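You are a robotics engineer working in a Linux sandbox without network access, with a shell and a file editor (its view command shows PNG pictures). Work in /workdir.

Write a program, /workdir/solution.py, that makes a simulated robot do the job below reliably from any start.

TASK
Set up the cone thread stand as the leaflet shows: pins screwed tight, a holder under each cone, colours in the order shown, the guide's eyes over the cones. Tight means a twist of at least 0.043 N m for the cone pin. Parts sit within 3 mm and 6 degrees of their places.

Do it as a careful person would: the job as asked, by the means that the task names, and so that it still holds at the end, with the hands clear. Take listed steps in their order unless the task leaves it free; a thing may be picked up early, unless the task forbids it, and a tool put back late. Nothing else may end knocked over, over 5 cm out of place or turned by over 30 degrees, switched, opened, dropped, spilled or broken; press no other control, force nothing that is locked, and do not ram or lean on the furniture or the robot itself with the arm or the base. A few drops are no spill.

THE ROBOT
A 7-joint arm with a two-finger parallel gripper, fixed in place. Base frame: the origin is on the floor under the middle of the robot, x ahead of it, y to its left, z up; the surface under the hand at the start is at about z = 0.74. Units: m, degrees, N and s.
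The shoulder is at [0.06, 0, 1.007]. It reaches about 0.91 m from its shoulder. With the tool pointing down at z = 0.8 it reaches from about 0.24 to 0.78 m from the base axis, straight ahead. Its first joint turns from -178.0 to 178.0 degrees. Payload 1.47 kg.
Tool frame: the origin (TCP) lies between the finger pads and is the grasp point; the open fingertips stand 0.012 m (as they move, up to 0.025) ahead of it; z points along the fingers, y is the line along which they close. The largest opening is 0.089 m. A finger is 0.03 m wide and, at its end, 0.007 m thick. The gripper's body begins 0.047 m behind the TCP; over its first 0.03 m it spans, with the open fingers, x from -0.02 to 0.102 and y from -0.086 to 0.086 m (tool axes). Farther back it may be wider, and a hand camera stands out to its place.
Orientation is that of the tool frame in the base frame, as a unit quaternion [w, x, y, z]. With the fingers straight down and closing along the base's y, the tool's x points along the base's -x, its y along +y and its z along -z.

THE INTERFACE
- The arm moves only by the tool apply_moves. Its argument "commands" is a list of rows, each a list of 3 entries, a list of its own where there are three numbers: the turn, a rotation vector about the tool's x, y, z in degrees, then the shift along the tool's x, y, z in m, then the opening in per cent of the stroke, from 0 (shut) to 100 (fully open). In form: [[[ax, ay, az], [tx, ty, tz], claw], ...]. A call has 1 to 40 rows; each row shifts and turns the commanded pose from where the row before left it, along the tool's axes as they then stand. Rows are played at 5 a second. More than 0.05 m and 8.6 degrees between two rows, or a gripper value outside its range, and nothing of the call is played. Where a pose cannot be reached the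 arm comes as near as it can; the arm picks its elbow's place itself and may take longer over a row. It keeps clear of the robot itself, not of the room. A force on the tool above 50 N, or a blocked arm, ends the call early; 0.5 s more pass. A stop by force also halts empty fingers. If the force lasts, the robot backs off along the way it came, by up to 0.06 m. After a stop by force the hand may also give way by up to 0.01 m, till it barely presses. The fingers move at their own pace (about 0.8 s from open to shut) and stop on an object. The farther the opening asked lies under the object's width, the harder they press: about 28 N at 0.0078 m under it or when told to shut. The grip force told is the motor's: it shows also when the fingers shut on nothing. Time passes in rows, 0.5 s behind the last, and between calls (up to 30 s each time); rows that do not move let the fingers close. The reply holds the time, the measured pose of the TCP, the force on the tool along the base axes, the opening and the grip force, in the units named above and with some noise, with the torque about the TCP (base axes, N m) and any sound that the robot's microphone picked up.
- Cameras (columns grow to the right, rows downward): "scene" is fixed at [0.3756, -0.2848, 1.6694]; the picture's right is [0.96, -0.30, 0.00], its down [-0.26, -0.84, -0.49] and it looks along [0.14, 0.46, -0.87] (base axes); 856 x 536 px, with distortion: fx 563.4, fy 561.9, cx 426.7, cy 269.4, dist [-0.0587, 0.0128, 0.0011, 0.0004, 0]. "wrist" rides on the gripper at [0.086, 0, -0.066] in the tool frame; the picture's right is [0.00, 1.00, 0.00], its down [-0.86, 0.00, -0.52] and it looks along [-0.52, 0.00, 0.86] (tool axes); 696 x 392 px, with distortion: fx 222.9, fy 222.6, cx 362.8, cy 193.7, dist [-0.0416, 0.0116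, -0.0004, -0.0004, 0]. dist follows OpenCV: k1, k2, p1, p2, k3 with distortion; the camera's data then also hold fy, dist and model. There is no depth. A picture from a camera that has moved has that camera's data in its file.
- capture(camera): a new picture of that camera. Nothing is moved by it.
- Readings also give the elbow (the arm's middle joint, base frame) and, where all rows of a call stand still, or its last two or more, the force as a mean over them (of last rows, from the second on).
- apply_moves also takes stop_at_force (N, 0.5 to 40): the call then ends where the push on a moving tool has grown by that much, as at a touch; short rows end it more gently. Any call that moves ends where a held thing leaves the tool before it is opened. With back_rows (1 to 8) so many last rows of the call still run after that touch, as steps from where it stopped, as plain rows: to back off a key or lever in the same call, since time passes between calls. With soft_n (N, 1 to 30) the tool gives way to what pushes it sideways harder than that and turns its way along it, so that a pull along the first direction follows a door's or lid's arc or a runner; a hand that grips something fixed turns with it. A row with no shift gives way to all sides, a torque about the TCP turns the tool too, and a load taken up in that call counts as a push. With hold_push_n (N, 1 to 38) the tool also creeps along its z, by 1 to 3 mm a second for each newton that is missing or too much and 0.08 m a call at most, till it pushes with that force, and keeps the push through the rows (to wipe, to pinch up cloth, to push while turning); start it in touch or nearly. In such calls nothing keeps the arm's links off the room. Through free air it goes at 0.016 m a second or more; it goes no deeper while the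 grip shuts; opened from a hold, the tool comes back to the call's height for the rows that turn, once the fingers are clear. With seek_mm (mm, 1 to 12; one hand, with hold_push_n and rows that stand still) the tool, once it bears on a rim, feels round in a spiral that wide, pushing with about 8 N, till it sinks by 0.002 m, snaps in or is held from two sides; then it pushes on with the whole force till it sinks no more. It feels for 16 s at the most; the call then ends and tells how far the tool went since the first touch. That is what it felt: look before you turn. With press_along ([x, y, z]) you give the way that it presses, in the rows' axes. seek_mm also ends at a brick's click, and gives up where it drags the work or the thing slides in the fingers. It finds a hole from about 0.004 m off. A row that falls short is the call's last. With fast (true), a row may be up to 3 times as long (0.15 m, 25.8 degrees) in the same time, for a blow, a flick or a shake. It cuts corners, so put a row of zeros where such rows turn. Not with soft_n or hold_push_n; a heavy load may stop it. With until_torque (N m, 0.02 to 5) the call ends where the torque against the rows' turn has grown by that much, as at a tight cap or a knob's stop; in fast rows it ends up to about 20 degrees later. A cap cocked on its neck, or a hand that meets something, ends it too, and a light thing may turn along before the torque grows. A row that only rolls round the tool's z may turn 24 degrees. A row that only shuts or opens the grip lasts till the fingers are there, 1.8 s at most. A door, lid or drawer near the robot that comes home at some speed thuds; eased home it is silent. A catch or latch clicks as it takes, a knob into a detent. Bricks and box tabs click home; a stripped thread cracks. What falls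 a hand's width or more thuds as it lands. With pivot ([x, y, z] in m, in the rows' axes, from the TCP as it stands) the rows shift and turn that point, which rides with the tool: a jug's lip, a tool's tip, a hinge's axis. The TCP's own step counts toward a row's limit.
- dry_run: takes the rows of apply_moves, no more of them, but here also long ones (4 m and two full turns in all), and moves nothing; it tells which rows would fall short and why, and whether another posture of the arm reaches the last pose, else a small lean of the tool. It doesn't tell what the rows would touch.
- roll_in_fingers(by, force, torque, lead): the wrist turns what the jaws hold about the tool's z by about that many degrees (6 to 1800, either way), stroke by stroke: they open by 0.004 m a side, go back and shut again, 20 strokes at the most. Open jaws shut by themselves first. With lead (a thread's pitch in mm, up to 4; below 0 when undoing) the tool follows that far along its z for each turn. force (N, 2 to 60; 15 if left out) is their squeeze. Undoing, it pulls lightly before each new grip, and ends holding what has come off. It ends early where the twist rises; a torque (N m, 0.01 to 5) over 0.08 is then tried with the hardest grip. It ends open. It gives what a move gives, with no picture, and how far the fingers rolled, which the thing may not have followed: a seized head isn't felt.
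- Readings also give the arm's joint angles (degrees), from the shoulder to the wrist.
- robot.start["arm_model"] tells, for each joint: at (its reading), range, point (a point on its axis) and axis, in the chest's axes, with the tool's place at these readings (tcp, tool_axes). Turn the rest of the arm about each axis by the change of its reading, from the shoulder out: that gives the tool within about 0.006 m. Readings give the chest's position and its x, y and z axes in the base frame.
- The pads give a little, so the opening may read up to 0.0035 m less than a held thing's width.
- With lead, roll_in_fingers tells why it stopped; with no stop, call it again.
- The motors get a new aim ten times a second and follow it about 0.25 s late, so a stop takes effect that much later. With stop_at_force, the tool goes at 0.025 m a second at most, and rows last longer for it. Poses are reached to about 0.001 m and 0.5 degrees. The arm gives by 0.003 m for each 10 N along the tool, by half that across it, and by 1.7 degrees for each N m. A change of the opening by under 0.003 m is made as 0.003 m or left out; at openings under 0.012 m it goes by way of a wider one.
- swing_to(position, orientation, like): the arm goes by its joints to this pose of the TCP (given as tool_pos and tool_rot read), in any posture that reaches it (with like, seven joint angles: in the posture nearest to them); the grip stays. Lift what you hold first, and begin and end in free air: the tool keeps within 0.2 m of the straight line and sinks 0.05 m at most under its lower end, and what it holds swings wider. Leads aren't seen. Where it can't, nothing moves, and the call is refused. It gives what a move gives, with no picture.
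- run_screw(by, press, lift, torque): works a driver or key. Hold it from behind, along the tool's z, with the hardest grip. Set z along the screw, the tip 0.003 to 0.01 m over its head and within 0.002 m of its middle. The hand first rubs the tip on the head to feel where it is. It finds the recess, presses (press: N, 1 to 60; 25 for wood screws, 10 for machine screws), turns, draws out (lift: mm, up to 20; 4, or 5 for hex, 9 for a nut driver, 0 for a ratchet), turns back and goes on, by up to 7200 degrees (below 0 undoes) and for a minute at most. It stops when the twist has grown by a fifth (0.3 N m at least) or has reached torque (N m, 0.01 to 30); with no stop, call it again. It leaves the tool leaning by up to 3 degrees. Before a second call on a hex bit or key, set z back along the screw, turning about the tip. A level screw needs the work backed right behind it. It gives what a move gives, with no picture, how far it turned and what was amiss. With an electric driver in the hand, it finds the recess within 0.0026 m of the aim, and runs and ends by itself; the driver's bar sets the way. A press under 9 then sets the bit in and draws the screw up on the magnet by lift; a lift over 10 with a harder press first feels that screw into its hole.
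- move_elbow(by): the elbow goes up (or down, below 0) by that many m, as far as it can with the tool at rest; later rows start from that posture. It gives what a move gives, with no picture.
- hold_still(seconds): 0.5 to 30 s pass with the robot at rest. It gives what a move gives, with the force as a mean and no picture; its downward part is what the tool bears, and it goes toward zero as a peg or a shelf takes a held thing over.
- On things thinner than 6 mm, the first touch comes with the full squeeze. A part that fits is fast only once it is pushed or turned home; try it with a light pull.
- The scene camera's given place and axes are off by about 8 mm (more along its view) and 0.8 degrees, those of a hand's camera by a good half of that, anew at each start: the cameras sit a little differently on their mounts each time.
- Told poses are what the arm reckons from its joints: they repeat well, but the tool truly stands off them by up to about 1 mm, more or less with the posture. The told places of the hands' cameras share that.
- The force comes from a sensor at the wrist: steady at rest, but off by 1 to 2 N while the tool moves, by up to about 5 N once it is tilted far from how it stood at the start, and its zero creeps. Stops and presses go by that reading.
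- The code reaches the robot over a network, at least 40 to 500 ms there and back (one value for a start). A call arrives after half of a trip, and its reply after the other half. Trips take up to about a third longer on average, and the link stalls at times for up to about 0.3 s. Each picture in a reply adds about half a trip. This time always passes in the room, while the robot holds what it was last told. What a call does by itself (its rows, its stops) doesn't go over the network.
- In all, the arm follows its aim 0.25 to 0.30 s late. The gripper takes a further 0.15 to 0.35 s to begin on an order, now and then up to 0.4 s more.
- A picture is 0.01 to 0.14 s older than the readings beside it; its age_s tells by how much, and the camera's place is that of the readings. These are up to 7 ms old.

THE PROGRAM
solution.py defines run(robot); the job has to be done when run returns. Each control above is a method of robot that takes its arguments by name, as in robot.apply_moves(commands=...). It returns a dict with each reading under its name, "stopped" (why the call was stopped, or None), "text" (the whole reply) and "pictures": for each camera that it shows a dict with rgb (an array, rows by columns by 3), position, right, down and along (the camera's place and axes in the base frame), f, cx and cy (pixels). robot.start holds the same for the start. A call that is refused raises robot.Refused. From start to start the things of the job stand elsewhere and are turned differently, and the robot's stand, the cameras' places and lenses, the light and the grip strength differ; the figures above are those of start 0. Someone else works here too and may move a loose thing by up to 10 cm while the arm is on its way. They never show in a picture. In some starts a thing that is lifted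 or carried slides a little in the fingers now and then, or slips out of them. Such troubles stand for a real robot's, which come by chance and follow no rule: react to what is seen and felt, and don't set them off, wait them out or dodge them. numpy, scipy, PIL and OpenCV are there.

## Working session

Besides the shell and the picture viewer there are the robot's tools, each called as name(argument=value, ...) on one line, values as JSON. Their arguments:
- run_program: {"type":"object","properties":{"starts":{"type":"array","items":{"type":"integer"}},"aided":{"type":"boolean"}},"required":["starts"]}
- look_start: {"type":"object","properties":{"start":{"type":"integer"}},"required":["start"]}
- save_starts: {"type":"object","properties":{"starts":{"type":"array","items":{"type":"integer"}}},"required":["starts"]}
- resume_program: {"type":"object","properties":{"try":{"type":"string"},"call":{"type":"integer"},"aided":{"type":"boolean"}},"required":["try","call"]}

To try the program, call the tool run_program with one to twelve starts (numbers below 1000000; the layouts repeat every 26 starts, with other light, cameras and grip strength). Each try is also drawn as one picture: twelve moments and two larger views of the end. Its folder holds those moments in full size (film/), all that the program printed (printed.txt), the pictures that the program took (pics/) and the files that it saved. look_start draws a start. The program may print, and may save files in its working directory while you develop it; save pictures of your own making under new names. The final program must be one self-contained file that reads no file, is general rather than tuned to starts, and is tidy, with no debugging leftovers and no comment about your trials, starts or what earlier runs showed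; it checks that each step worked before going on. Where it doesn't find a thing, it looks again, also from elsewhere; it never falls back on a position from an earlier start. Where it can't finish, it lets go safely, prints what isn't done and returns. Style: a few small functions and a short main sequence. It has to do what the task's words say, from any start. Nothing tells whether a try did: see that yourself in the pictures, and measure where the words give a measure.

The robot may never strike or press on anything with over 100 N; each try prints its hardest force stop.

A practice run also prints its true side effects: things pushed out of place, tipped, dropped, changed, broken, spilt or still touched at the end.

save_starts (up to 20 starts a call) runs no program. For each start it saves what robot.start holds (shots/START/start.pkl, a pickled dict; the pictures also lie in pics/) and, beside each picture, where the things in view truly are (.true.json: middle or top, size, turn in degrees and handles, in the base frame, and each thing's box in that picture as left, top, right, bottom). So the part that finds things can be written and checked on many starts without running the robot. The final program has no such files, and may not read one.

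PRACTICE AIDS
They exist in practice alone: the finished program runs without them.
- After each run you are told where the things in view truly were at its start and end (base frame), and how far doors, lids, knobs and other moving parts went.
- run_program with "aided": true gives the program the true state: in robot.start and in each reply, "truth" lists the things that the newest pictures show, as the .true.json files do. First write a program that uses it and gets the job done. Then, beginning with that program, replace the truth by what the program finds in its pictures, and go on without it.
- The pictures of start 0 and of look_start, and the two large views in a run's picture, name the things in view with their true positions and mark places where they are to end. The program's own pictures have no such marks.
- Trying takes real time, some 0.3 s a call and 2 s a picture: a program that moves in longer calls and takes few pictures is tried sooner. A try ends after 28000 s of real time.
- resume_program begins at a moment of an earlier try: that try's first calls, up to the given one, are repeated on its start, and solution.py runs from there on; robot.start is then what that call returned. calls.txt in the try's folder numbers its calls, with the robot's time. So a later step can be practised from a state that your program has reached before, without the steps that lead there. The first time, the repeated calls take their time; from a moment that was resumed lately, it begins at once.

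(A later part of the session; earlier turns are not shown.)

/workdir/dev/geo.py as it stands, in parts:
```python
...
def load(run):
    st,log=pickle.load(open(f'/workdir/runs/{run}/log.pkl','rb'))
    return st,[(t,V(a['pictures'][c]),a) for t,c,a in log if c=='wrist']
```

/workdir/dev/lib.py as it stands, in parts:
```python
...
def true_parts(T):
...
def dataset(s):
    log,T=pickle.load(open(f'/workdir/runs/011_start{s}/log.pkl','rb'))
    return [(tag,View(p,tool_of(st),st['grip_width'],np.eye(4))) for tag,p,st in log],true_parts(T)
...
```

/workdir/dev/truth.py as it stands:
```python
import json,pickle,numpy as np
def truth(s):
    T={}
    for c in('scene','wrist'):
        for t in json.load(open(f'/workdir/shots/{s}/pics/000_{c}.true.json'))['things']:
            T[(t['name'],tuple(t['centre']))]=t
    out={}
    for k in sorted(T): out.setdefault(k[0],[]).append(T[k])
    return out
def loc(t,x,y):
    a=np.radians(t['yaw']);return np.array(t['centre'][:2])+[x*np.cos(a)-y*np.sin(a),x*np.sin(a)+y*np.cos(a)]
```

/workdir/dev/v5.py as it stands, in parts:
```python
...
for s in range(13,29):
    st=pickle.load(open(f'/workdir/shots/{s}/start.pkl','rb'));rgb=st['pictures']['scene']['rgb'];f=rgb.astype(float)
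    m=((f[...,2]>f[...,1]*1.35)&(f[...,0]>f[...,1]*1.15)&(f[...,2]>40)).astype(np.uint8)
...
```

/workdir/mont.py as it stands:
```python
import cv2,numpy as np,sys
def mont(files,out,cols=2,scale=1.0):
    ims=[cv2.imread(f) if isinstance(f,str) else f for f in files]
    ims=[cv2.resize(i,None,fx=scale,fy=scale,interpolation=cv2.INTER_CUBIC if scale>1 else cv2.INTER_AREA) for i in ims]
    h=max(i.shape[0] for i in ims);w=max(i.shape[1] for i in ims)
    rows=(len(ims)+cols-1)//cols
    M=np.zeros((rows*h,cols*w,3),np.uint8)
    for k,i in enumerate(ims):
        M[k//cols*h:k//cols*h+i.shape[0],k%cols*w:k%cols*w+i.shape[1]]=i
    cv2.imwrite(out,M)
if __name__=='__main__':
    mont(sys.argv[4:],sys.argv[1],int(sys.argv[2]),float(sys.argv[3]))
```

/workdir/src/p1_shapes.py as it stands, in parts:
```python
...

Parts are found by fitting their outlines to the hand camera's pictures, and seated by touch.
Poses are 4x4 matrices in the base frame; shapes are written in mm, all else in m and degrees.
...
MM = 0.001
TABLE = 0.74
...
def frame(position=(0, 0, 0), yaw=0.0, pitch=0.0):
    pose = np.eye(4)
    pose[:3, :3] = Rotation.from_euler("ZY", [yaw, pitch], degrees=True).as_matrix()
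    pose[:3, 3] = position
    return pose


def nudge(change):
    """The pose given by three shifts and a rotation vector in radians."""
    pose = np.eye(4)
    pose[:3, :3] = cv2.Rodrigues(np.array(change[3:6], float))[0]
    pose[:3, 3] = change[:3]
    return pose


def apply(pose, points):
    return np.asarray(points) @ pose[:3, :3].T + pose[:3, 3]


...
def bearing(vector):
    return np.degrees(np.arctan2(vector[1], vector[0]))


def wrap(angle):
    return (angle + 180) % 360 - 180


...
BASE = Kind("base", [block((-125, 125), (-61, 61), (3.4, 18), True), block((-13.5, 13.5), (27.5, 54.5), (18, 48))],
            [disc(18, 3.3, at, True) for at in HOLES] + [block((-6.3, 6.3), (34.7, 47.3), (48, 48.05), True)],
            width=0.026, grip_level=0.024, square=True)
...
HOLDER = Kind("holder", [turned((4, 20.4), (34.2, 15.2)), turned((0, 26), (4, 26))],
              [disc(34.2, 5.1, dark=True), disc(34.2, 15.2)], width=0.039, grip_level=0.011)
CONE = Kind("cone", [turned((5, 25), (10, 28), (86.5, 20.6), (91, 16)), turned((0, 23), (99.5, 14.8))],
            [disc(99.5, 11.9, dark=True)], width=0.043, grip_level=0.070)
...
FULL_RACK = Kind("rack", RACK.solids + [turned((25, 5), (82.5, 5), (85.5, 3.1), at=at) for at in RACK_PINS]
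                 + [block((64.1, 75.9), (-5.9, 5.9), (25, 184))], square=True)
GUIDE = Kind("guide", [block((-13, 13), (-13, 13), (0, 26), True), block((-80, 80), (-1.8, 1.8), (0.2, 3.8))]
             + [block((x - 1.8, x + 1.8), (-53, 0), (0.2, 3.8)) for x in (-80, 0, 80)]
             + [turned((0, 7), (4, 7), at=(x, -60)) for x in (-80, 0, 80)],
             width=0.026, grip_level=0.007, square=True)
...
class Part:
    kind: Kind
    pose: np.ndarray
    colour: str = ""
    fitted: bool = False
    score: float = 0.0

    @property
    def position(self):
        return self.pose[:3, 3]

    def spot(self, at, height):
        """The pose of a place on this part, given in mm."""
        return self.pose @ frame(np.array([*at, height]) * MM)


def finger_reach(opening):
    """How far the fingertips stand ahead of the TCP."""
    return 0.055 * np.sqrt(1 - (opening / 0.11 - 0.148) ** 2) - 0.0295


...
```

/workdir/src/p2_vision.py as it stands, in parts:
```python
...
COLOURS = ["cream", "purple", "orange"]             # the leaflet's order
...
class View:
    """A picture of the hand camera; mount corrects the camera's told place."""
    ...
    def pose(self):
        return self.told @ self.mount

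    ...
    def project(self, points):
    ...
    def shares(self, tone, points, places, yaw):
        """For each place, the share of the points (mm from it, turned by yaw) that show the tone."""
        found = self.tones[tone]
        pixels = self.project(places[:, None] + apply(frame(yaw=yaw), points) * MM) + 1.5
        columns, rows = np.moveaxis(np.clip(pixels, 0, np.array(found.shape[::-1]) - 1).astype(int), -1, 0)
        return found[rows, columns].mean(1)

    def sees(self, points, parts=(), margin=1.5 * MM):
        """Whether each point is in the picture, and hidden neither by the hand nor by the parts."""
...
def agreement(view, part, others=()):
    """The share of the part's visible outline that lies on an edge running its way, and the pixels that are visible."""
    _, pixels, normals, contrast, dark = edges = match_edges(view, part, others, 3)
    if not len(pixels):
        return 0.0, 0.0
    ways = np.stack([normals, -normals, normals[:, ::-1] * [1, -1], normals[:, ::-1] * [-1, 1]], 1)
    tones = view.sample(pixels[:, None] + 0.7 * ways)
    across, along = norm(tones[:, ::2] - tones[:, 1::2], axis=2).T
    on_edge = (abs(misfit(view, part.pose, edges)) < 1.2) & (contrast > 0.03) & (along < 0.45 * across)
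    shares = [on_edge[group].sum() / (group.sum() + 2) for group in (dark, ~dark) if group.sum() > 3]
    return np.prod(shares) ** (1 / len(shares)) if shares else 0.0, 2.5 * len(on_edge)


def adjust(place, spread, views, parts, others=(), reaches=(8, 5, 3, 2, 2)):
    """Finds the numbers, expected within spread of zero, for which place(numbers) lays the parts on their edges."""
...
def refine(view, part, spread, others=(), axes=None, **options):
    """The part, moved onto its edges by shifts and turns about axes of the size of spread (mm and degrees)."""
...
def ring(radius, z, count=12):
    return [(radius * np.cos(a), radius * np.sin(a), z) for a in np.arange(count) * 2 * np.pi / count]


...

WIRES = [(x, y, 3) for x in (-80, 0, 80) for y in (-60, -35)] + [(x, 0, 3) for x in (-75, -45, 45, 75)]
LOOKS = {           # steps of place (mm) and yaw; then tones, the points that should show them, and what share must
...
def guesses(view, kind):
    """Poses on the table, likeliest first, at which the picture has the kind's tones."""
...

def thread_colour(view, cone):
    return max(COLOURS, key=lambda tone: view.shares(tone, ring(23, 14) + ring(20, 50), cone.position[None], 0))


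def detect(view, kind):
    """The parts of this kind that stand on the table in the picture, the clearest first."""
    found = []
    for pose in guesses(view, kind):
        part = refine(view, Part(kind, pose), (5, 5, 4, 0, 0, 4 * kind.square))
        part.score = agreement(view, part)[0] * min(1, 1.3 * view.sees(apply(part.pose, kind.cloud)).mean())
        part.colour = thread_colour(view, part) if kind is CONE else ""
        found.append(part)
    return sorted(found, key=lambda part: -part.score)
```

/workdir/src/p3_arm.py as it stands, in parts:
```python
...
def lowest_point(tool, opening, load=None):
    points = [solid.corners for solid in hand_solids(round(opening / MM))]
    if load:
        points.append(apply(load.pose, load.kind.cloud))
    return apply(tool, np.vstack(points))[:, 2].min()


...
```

View /workdir/tmp/a.png

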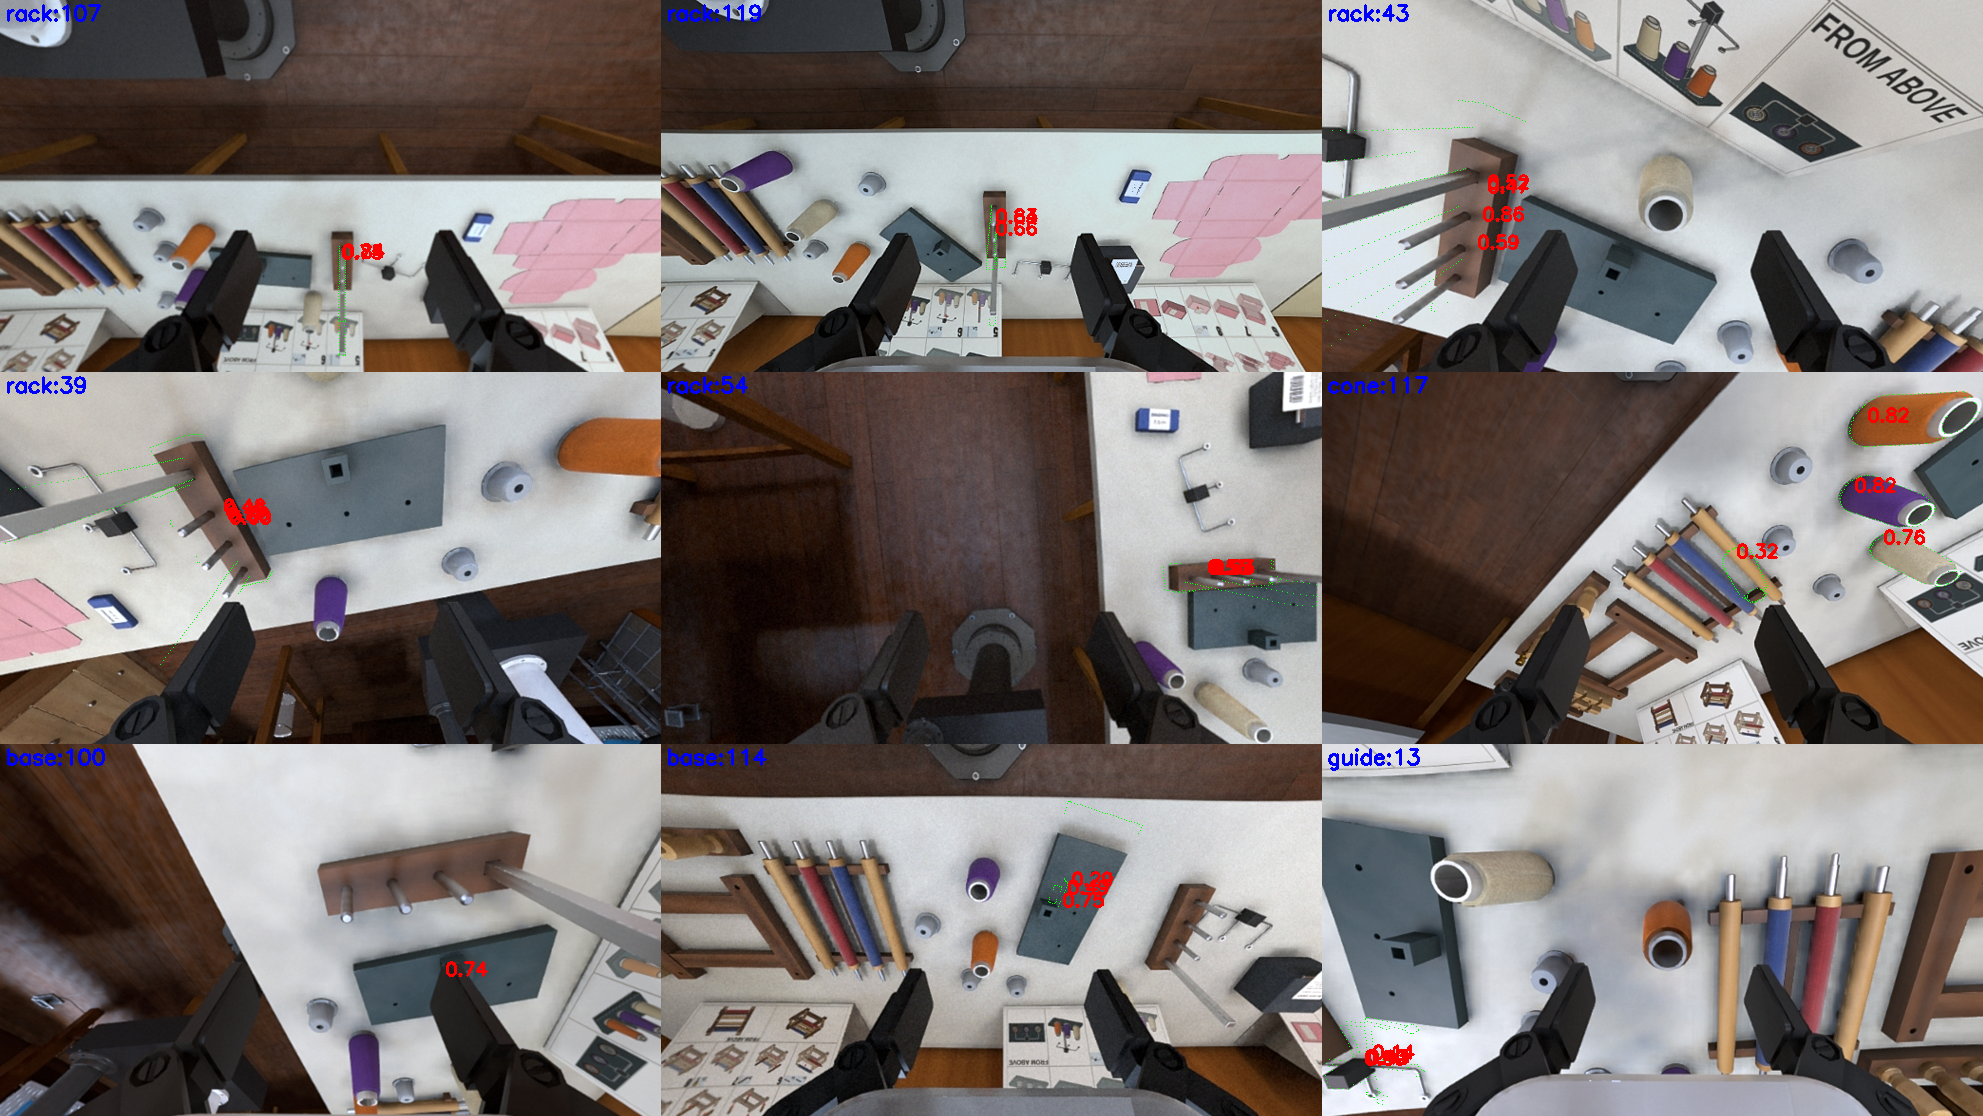

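```bash
cd /workdir && cat > dev/c2.py <<'E'
from lib import *
from truth import truth
names={}
for s in range(26):
    T=truth(s)
    for k in T:names[k]=names.get(k,0)+1
print(names)
ims=[]
for s in range(26):
    st=pickle.load(open(f'/workdir/shots/{s}/start.pkl','rb'));T=[t for l in truth(s).values() for t in l];P=true_parts(T)
    v=View(st['pictures']['scene'],np.eye(4),.089,np.eye(4));g=[p for p in P if p.kind is GUIDE]
    if g:
        u=v.project(g[0].position).astype(int);h=100;im=cv2.copyMakeBorder(st['pictures']['scene']['rgb'][...,::-1].copy(),h,h,h,h,0)[u[1]:u[1]+2*h,u[0]:u[0]+2*h]
        im=cv2.resize(im,None,fx=1.35,fy=1.35);cv2.putText(im,str(s),(5,25),0,1,(0,255,0),2);ims.append(im)
mont(ims,'/workdir/tmp/a.png',7)
E
python3 dev/c2.py
```

```text
{'cone holder': 26, 'cone pin': 26, 'cone stand base': 26, 'square mast': 26, 'thread cone': 26, 'thread guide': 26, 'leader roller': 13, 'plain roller': 14, 'address label': 1, 'binding pack': 2, 'cone stand leaflet': 3, 'turned leg': 2}
```

View /workdir/tmp/a.png

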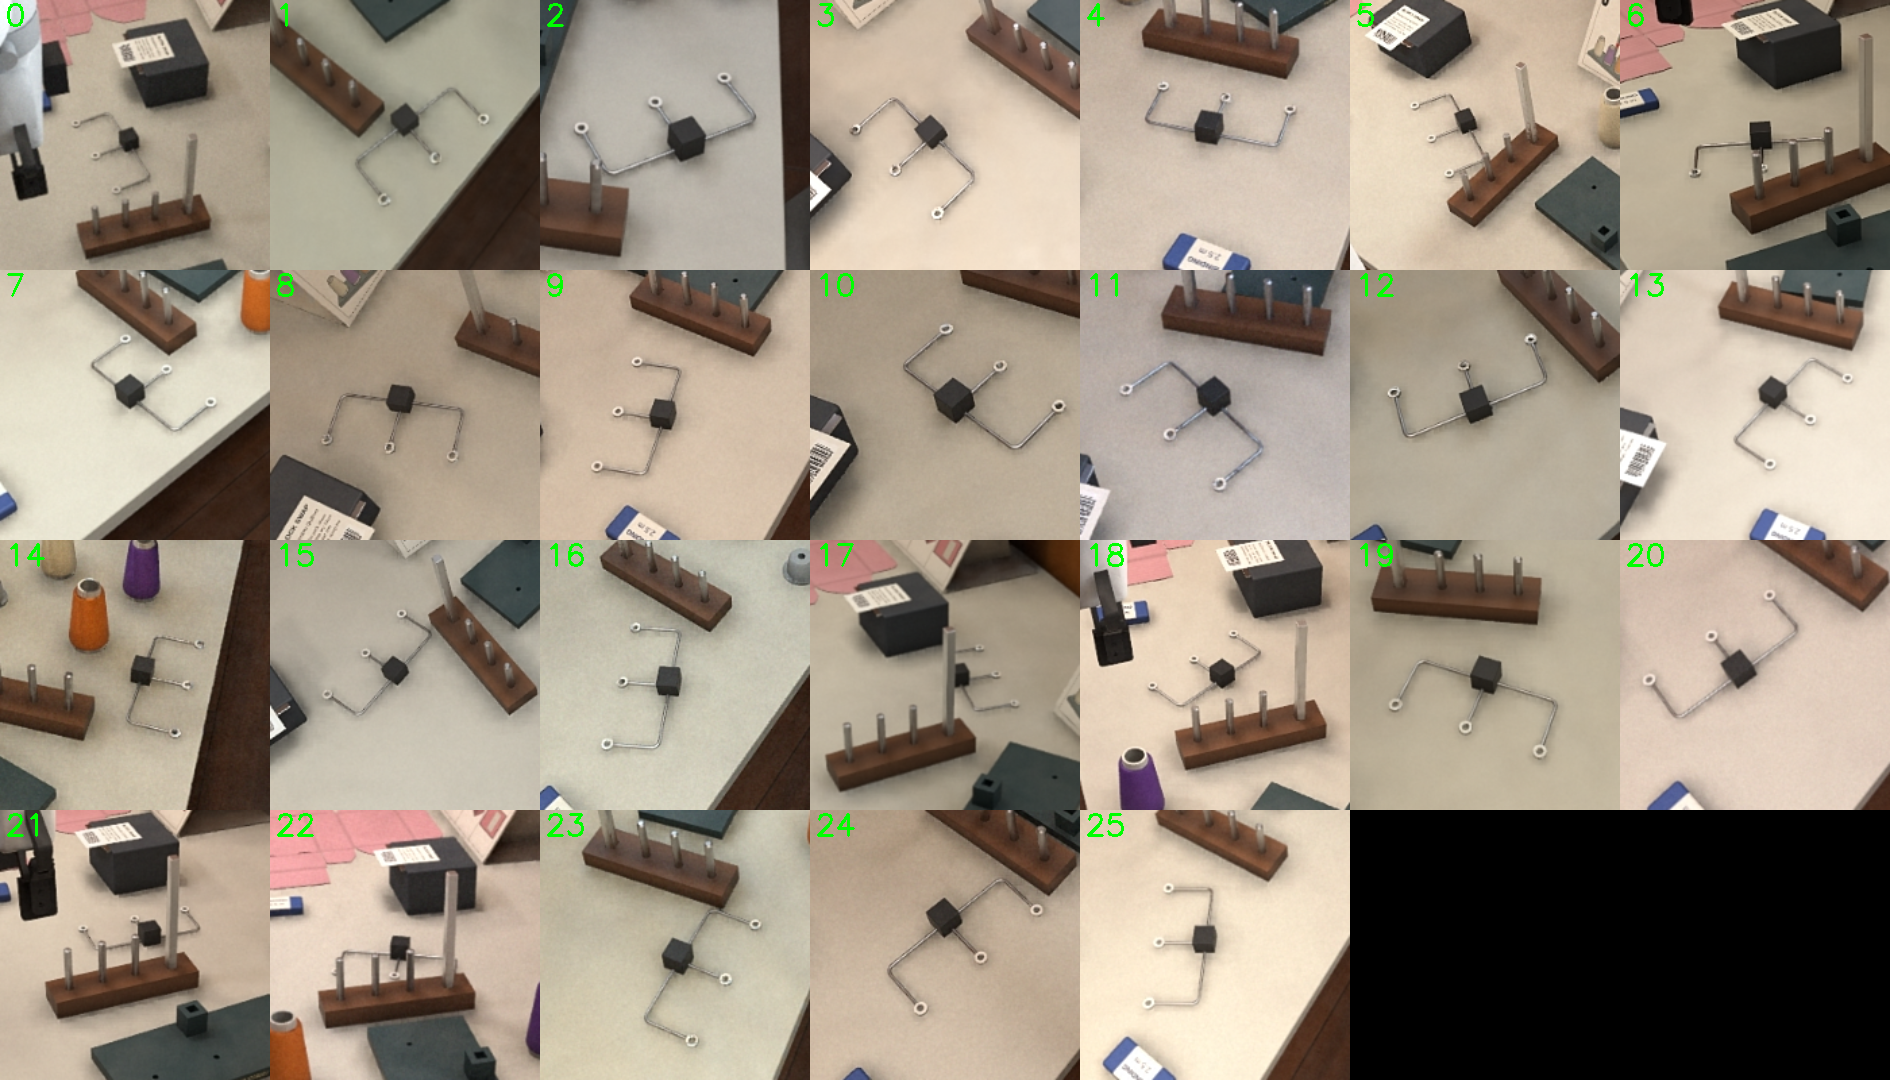

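```bash
cd /workdir && python3 - <<'E'
s=open('src/p2_vision.py').read()
a=s.index('def detect(')
s=s[:a]+'''def sighted(view, part, others=(), slack=5):
    """The part as it stands in the picture within about slack mm of where it was thought to be, and how clearly."""
    part = refine(view, part, (slack, slack, slack / 3, 0, 0, 0.8 * slack * part.kind.square), others)
    part.seen = view.sees(apply(part.pose, part.kind.cloud), others).mean()
    part.score = agreement(view, part, others)
    return part


def locate(kind, views, others=()):
    """The parts of this kind that stand on the table, the clearest first."""
    found = [sighted(view, Part(kind, pose), slack=8) for view in views for pose in guesses(view, kind)]
    found = sorted((part for part in found if part.score > CLEAR), key=lambda part: -part.score * part.seen)
    backed = []
    for part in distinct(found, 0.008, 8)[:10]:
        again = [sighted(view, part, others) for view in views]
        backing = [(other.score - CLEAR) * other.seen for other in again]
        best = again[np.argmax(backing)]
        best.score = max(backing) + sum(backing)
        if kind is CONE:
            best.colour = max(COLOURS, key=lambda tone: sum(
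                view.shares(tone, ring(23, 14) + ring(20, 50), best.position[None], 0) for view in views))
        backed += [best] * int(best.score > 0.05)
    return distinct(sorted(backed, key=lambda part: -part.score), 0.04, 360)


def distinct(parts, apart, turn):
    """The parts without those that lie within apart (m) and turn (degrees) of an earlier one."""
    kept = []
    for part in parts:
        if all(norm(part.position - other.position) > apart or abs(wrap(part.yaw - other.yaw)) > turn for other in kept):
            kept.append(part)
    return kept


def calibrate(views, base):
    """The correction of the camera's told place with which the base lies on its edges in all pictures."""
    start = base.pose

    def place(change):
        base.pose = start @ nudge([*change[6:9], 0, 0, change[9]])
        for view in views:
            view.mount = nudge(change)

    adjust(place, [6 * MM] * 3 + [0.015] * 3 + [15 * MM, 15 * MM, 2 * MM, 0.03], views, [base],
           reaches=(20, 14, 10, 6, 4, 3, 2, 2))
    return views[0].mount
'''
s=s.replace('''def thread_colour(view, cone):
    return max(COLOURS, key=lambda tone: view.shares(tone, ring(23, 14) + ring(20, 50), cone.position[None], 0))


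''','')
s=s.replace('''running its way, and the pixels that are visible."""''','''running its way."""''')
s=s.replace("        return 0.0, 0.0\n","        return 0.0\n").replace(" if shares else 0.0, 2.5 * len(on_edge)"," if shares else 0.0")
s=s.replace('''WIRES = [''','''CLEAR = 0.38                                        # the agreement above which a part counts as seen
WIRES = [''')
open('src/p2_vision.py','w').write(s)
s=open('src/p1_shapes.py').read()
s=s.replace("    score: float = 0.0\n","    seen: float = 0.0                               # the share of it that was in view\n    score: float = 0.0                              # how well it matched there\n")
s=s.replace('''    def spot(self''','''    @property
    def yaw(self):
        return bearing(self.pose[:3, 0])

    @property
    def cloud(self):
        return apply(self.pose, self.kind.cloud)

    def spot(self''')
open('src/p1_shapes.py','w').write(s)
E
sed -i 's/apply(part.pose, part.kind.cloud)/part.cloud/' src/p2_vision.py; sed -i 's/apply(load.pose, load.kind.cloud)/load.cloud/' src/p3_arm.py
cat > dev/v8.py <<'E'
from lib import *
for s in map(int,sys.argv[1:]):
    V,P=dataset(s);sv=[v for t,v in V if t=='survey'];cv=[v for t,v in V if t=='calib'];t0=time.time()
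    B=locate(BASE,sv);b=B[0];o=f'{s} base {[round(float(x.score),2) for x in B]}';m=calibrate(cv,b);print(o,m[:3,3]*1e3)
    for v in sv:v.mount=m
    known=[b]
    for k in (FULL_RACK,CONE,HOLDER,GUIDE):
        F=locate(k,sv+cv,known);T=[p for p in P if p.kind.name==k.name];known+=F[:len(T)];out=[]
        for f in F:
            p=min(T,key=lambda p:norm(p.position-f.position));out.append(f"{f.score:.2f} {f.colour} {np.round((f.position-p.position)*1e3)} {wrap(f.yaw-p.yaw)*k.square:.0f}")
        print('  ',k.name,' | '.join(out))
    print('  t',round(time.time()-t0,1))
E
export OMP_NUM_THREADS=1; python3 dev/v8.py 1 2 3 > tmp/oa.txt & python3 dev/v8.py 9 14 21 > tmp/ob.txt; wait; cat tmp/oa.txt tmp/ob.txt
```

```text
1 base [2.11] [-1.073 -2.693 -1.266]
   rack 2.89  [-1.  3. -3.] -0 | 0.67  [42.  3. -4.] 0 | 0.48  [-44.   0.  -4.] 179
   cone 2.70 orange [ 1.  3. -9.] 0 | 2.48 cream [ 2. -2. -3.] -0 | 1.55 purple [ 4.  2. -5.] -0
   holder 3.00  [-3.  6. -4.] -0 | 2.31  [ 3.  5. -3.] -0 | 1.53  [ 5.  7. -1.] -0
   guide 1.27  [ 6.  0. -5.] -1
  t 15.7
2 base [1.5] [-0.067 -8.541 -1.878]
   rack 2.28  [ 3.  5. -7.] -1 | 0.24  [40. 34. -4.] -0
   cone 3.36 orange [ 1.  3. -6.] -0 | 2.19 cream [-0.  5. -3.] 0 | 1.36 purple [-3.  3. -4.] -0
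   holder 3.47  [ 6. -1. -5.] 0 | 3.44  [ 0.  0. -8.] -0 | 2.06  [-4.  2. -6.] -0
   guide 1.22  [ 5.  4. -6.] -0
  t 14.7
3 base [2.1] [1.612 4.48  1.752]
   rack 3.32  [ 1. -0.  7.] -0 | 1.11  [-49.  -0.   7.] 180 | 0.94  [50. -6.  2.] -0
   cone 3.60 purple [-1.  0.  5.] -0 | 2.61 orange [ 2. -8.  3.] 0 | 2.50 cream [-1. -1.  9.] -0
   holder 2.70  [-4. -4.  1.] -0 | 2.19  [ 0. -2.  4.] 0 | 1.59  [-1.  1.  1.] 0
   guide 1.87  [3. 2. 6.] -1
  t 18.7
9 base [1.97] [-1.51  -9.215  1.635]
   rack 2.42  [ 2.  1. -5.] -1 | 0.30  [-49.   1.  -5.] 179 | 0.26  [48. -3. -1.] -0
   cone 2.98 purple [-1.  3. -6.] -0 | 2.58 cream [-1.  3. -3.] -0 | 2.00 orange [ 1.  2. -4.] 0
   holder 3.95  [-3.  2. -2.] -0 | 2.95  [-5.  4. -2.] -0 | 1.78  [ 1.  4. -2.] -0
   guide 1.47  [ 4.  0. -5.] -1
  t 15.4
14 base [2.13] [ 4.706 -0.071 -0.355]
   rack 2.46  [-0.  0. -2.] 0
   cone 2.34 orange [1. 4. 0.] 0 | 1.81 cream [ 1. -0. -1.] 0 | 1.39 purple [-1. -1. -4.] -0
   holder 2.74  [-1.  3. -1.] 0 | 1.79  [-0.  3. -1.] -0
   guide 1.50  [-1. -1. -3.] -0
  t 13.8
21 base [2.11] [-0.956  8.058  2.781]
   rack 2.93  [-0. -3.  4.] 0 | 0.82  [49. -4.  1.] -0 | 0.53  [-49.  -1.   3.] -180
   cone 2.35 purple [ 1. -2.  2.] 0 | 2.20 orange [-4. -1. -0.] -0 | 1.87 cream [-1. -3.  4.] 0
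   holder 3.37  [-1. -3.  2.] 0 | 2.18  [ 0. -2.  1.] -0 | 2.04  [ 2. -4.  1.] -0
   guide 1.55  [ 4. -1. -1.] 0
  t 14.5
```

```bash
cd /workdir && python3 - <<'E'
s=open('src/p2_vision.py').read()
s=s.replace("(slack, slack, slack / 3, 0, 0, 0.8 * slack * part.kind.square)","(slack, slack, 3 if part.kind is BASE else 0.3, 0, 0, 0.8 * slack * part.kind.square)")
s=s.replace("    start = base.pose\n\n    def place(change):\n        base.pose","    start = frame([*base.position[:2], TABLE], base.yaw)\n\n    def place(change):\n        base.pose")
s=s.replace("15 * MM, 15 * MM, 2 * MM, 0.03]","15 * MM, 15 * MM, 1 * MM, 0.03]")
open('src/p2_vision.py','w').write(s)
E
export OMP_NUM_THREADS=1; python3 dev/v8.py 1 2 3 > tmp/oa.txt & python3 dev/v8.py 9 14 21 > tmp/ob.txt; wait; cat tmp/oa.txt tmp/ob.txt
```

```text
1 base [2.09] [ -1.05    2.725 -10.243]
   rack 3.00  [-2. -1.  0.] -0 | 0.70  [38. -1.  0.] 0 | 0.50  [-49.   7.   0.] 179
   cone 2.67 orange [-4.  1. -0.] 0 | 2.05 cream [-1.  1.  0.] -0 | 2.03 purple [-3.  2. -0.] -0
   holder 2.90  [-2.  1.  0.] -0 | 2.31  [-2.  1. -0.] -0 | 1.59  [-3.  2.  0.] -0
   guide 1.57  [-4. -3. -0.] -2
  t 14.9
2 base [1.48] [-0.122 -3.778 -9.854]
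   rack 2.41  [-0.  2. -0.] -1 | 0.60  [-36. -33.   0.] 180 | 0.10  [28. 31.  0.] 180
   cone 3.17 orange [-1.  0. -0.] -0 | 1.74 purple [-5. -0. -0.] -0 | 1.64 cream [-1. -1. -0.] 0
   holder 3.50  [ 0.  3. -0.] 0 | 3.37  [ 0.  0. -0.] -0 | 2.25  [-2. -1.  0.] -0
   guide 1.24  [-2.  2. -0.] -1
  t 14.5
3 base [2.1] [1.563 1.206 7.221]
   rack 3.30  [ 1. -0.  0.] -0 | 1.12  [-49.   0.   0.] 180 | 0.95  [46. -3.  0.] -0
   cone 3.88 purple [ 1.  0. -0.] -0 | 2.67 orange [-0.  1. -0.] 0 | 1.89 cream [ 2. -1.  0.] -0
   holder 2.80  [ 0. -2.  0.] -0 | 2.19  [-0. -0.  0.] 0 | 1.63  [1. 0. 0.] 0
   guide 1.77  [3. 1. 0.] -1
  t 18.3
9 base [2.01] [-1.523 -6.202 -3.438]
   rack 2.39  [2. 1. 0.] -0 | 0.31  [-49.   2.   0.] 179
   cone 2.74 purple [-1.  3.  0.] -0 | 2.05 orange [-2.  1. -0.] 0 | 1.97 cream [-1.  0. -0.] -0
   holder 3.96  [-2. -1.  0.] -0 | 3.00  [-4. -2. -0.] -0 | 1.57  [-1.  3. -0.] -0
   guide 1.39  [ 4.  2. -0.] -0
  t 15.0
14 base [2.1] [ 4.658  1.977 -3.746]
   rack 2.35  [-0. -1.  0.] -0 | 0.06  [45. -1.  0.] 1
   cone 2.32 orange [-1. -2.  0.] 0 | 1.36 purple [-3. -1. -0.] -0 | 0.92 cream [-1. -0. -0.] 0
   holder 2.72  [-1. -2. -0.] 0 | 1.96  [-1. -1.  0.] -0
   guide 1.44  [-3. -2. -0.] -0
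  t 13.6
21 base [2.12] [-0.906  6.444  5.435]
   rack 2.96  [ 1. -1.  0.] 0 | 0.80  [46. -2. -0.] -0 | 0.48  [-49.  -1.   0.] -180
   cone 2.51 purple [ 1. -2. -0.] 0 | 2.22 orange [-1. -1. -0.] -0 | 1.85 cream [ 1. -3.  0.] 0
   holder 3.46  [-0. -2.  0.] 0 | 2.34  [ 2. -1.  0.] -0 | 2.05  [ 2. -2. -0.] -0
   guide 1.48  [ 2. -1. -0.] -0
  t 14.6
```

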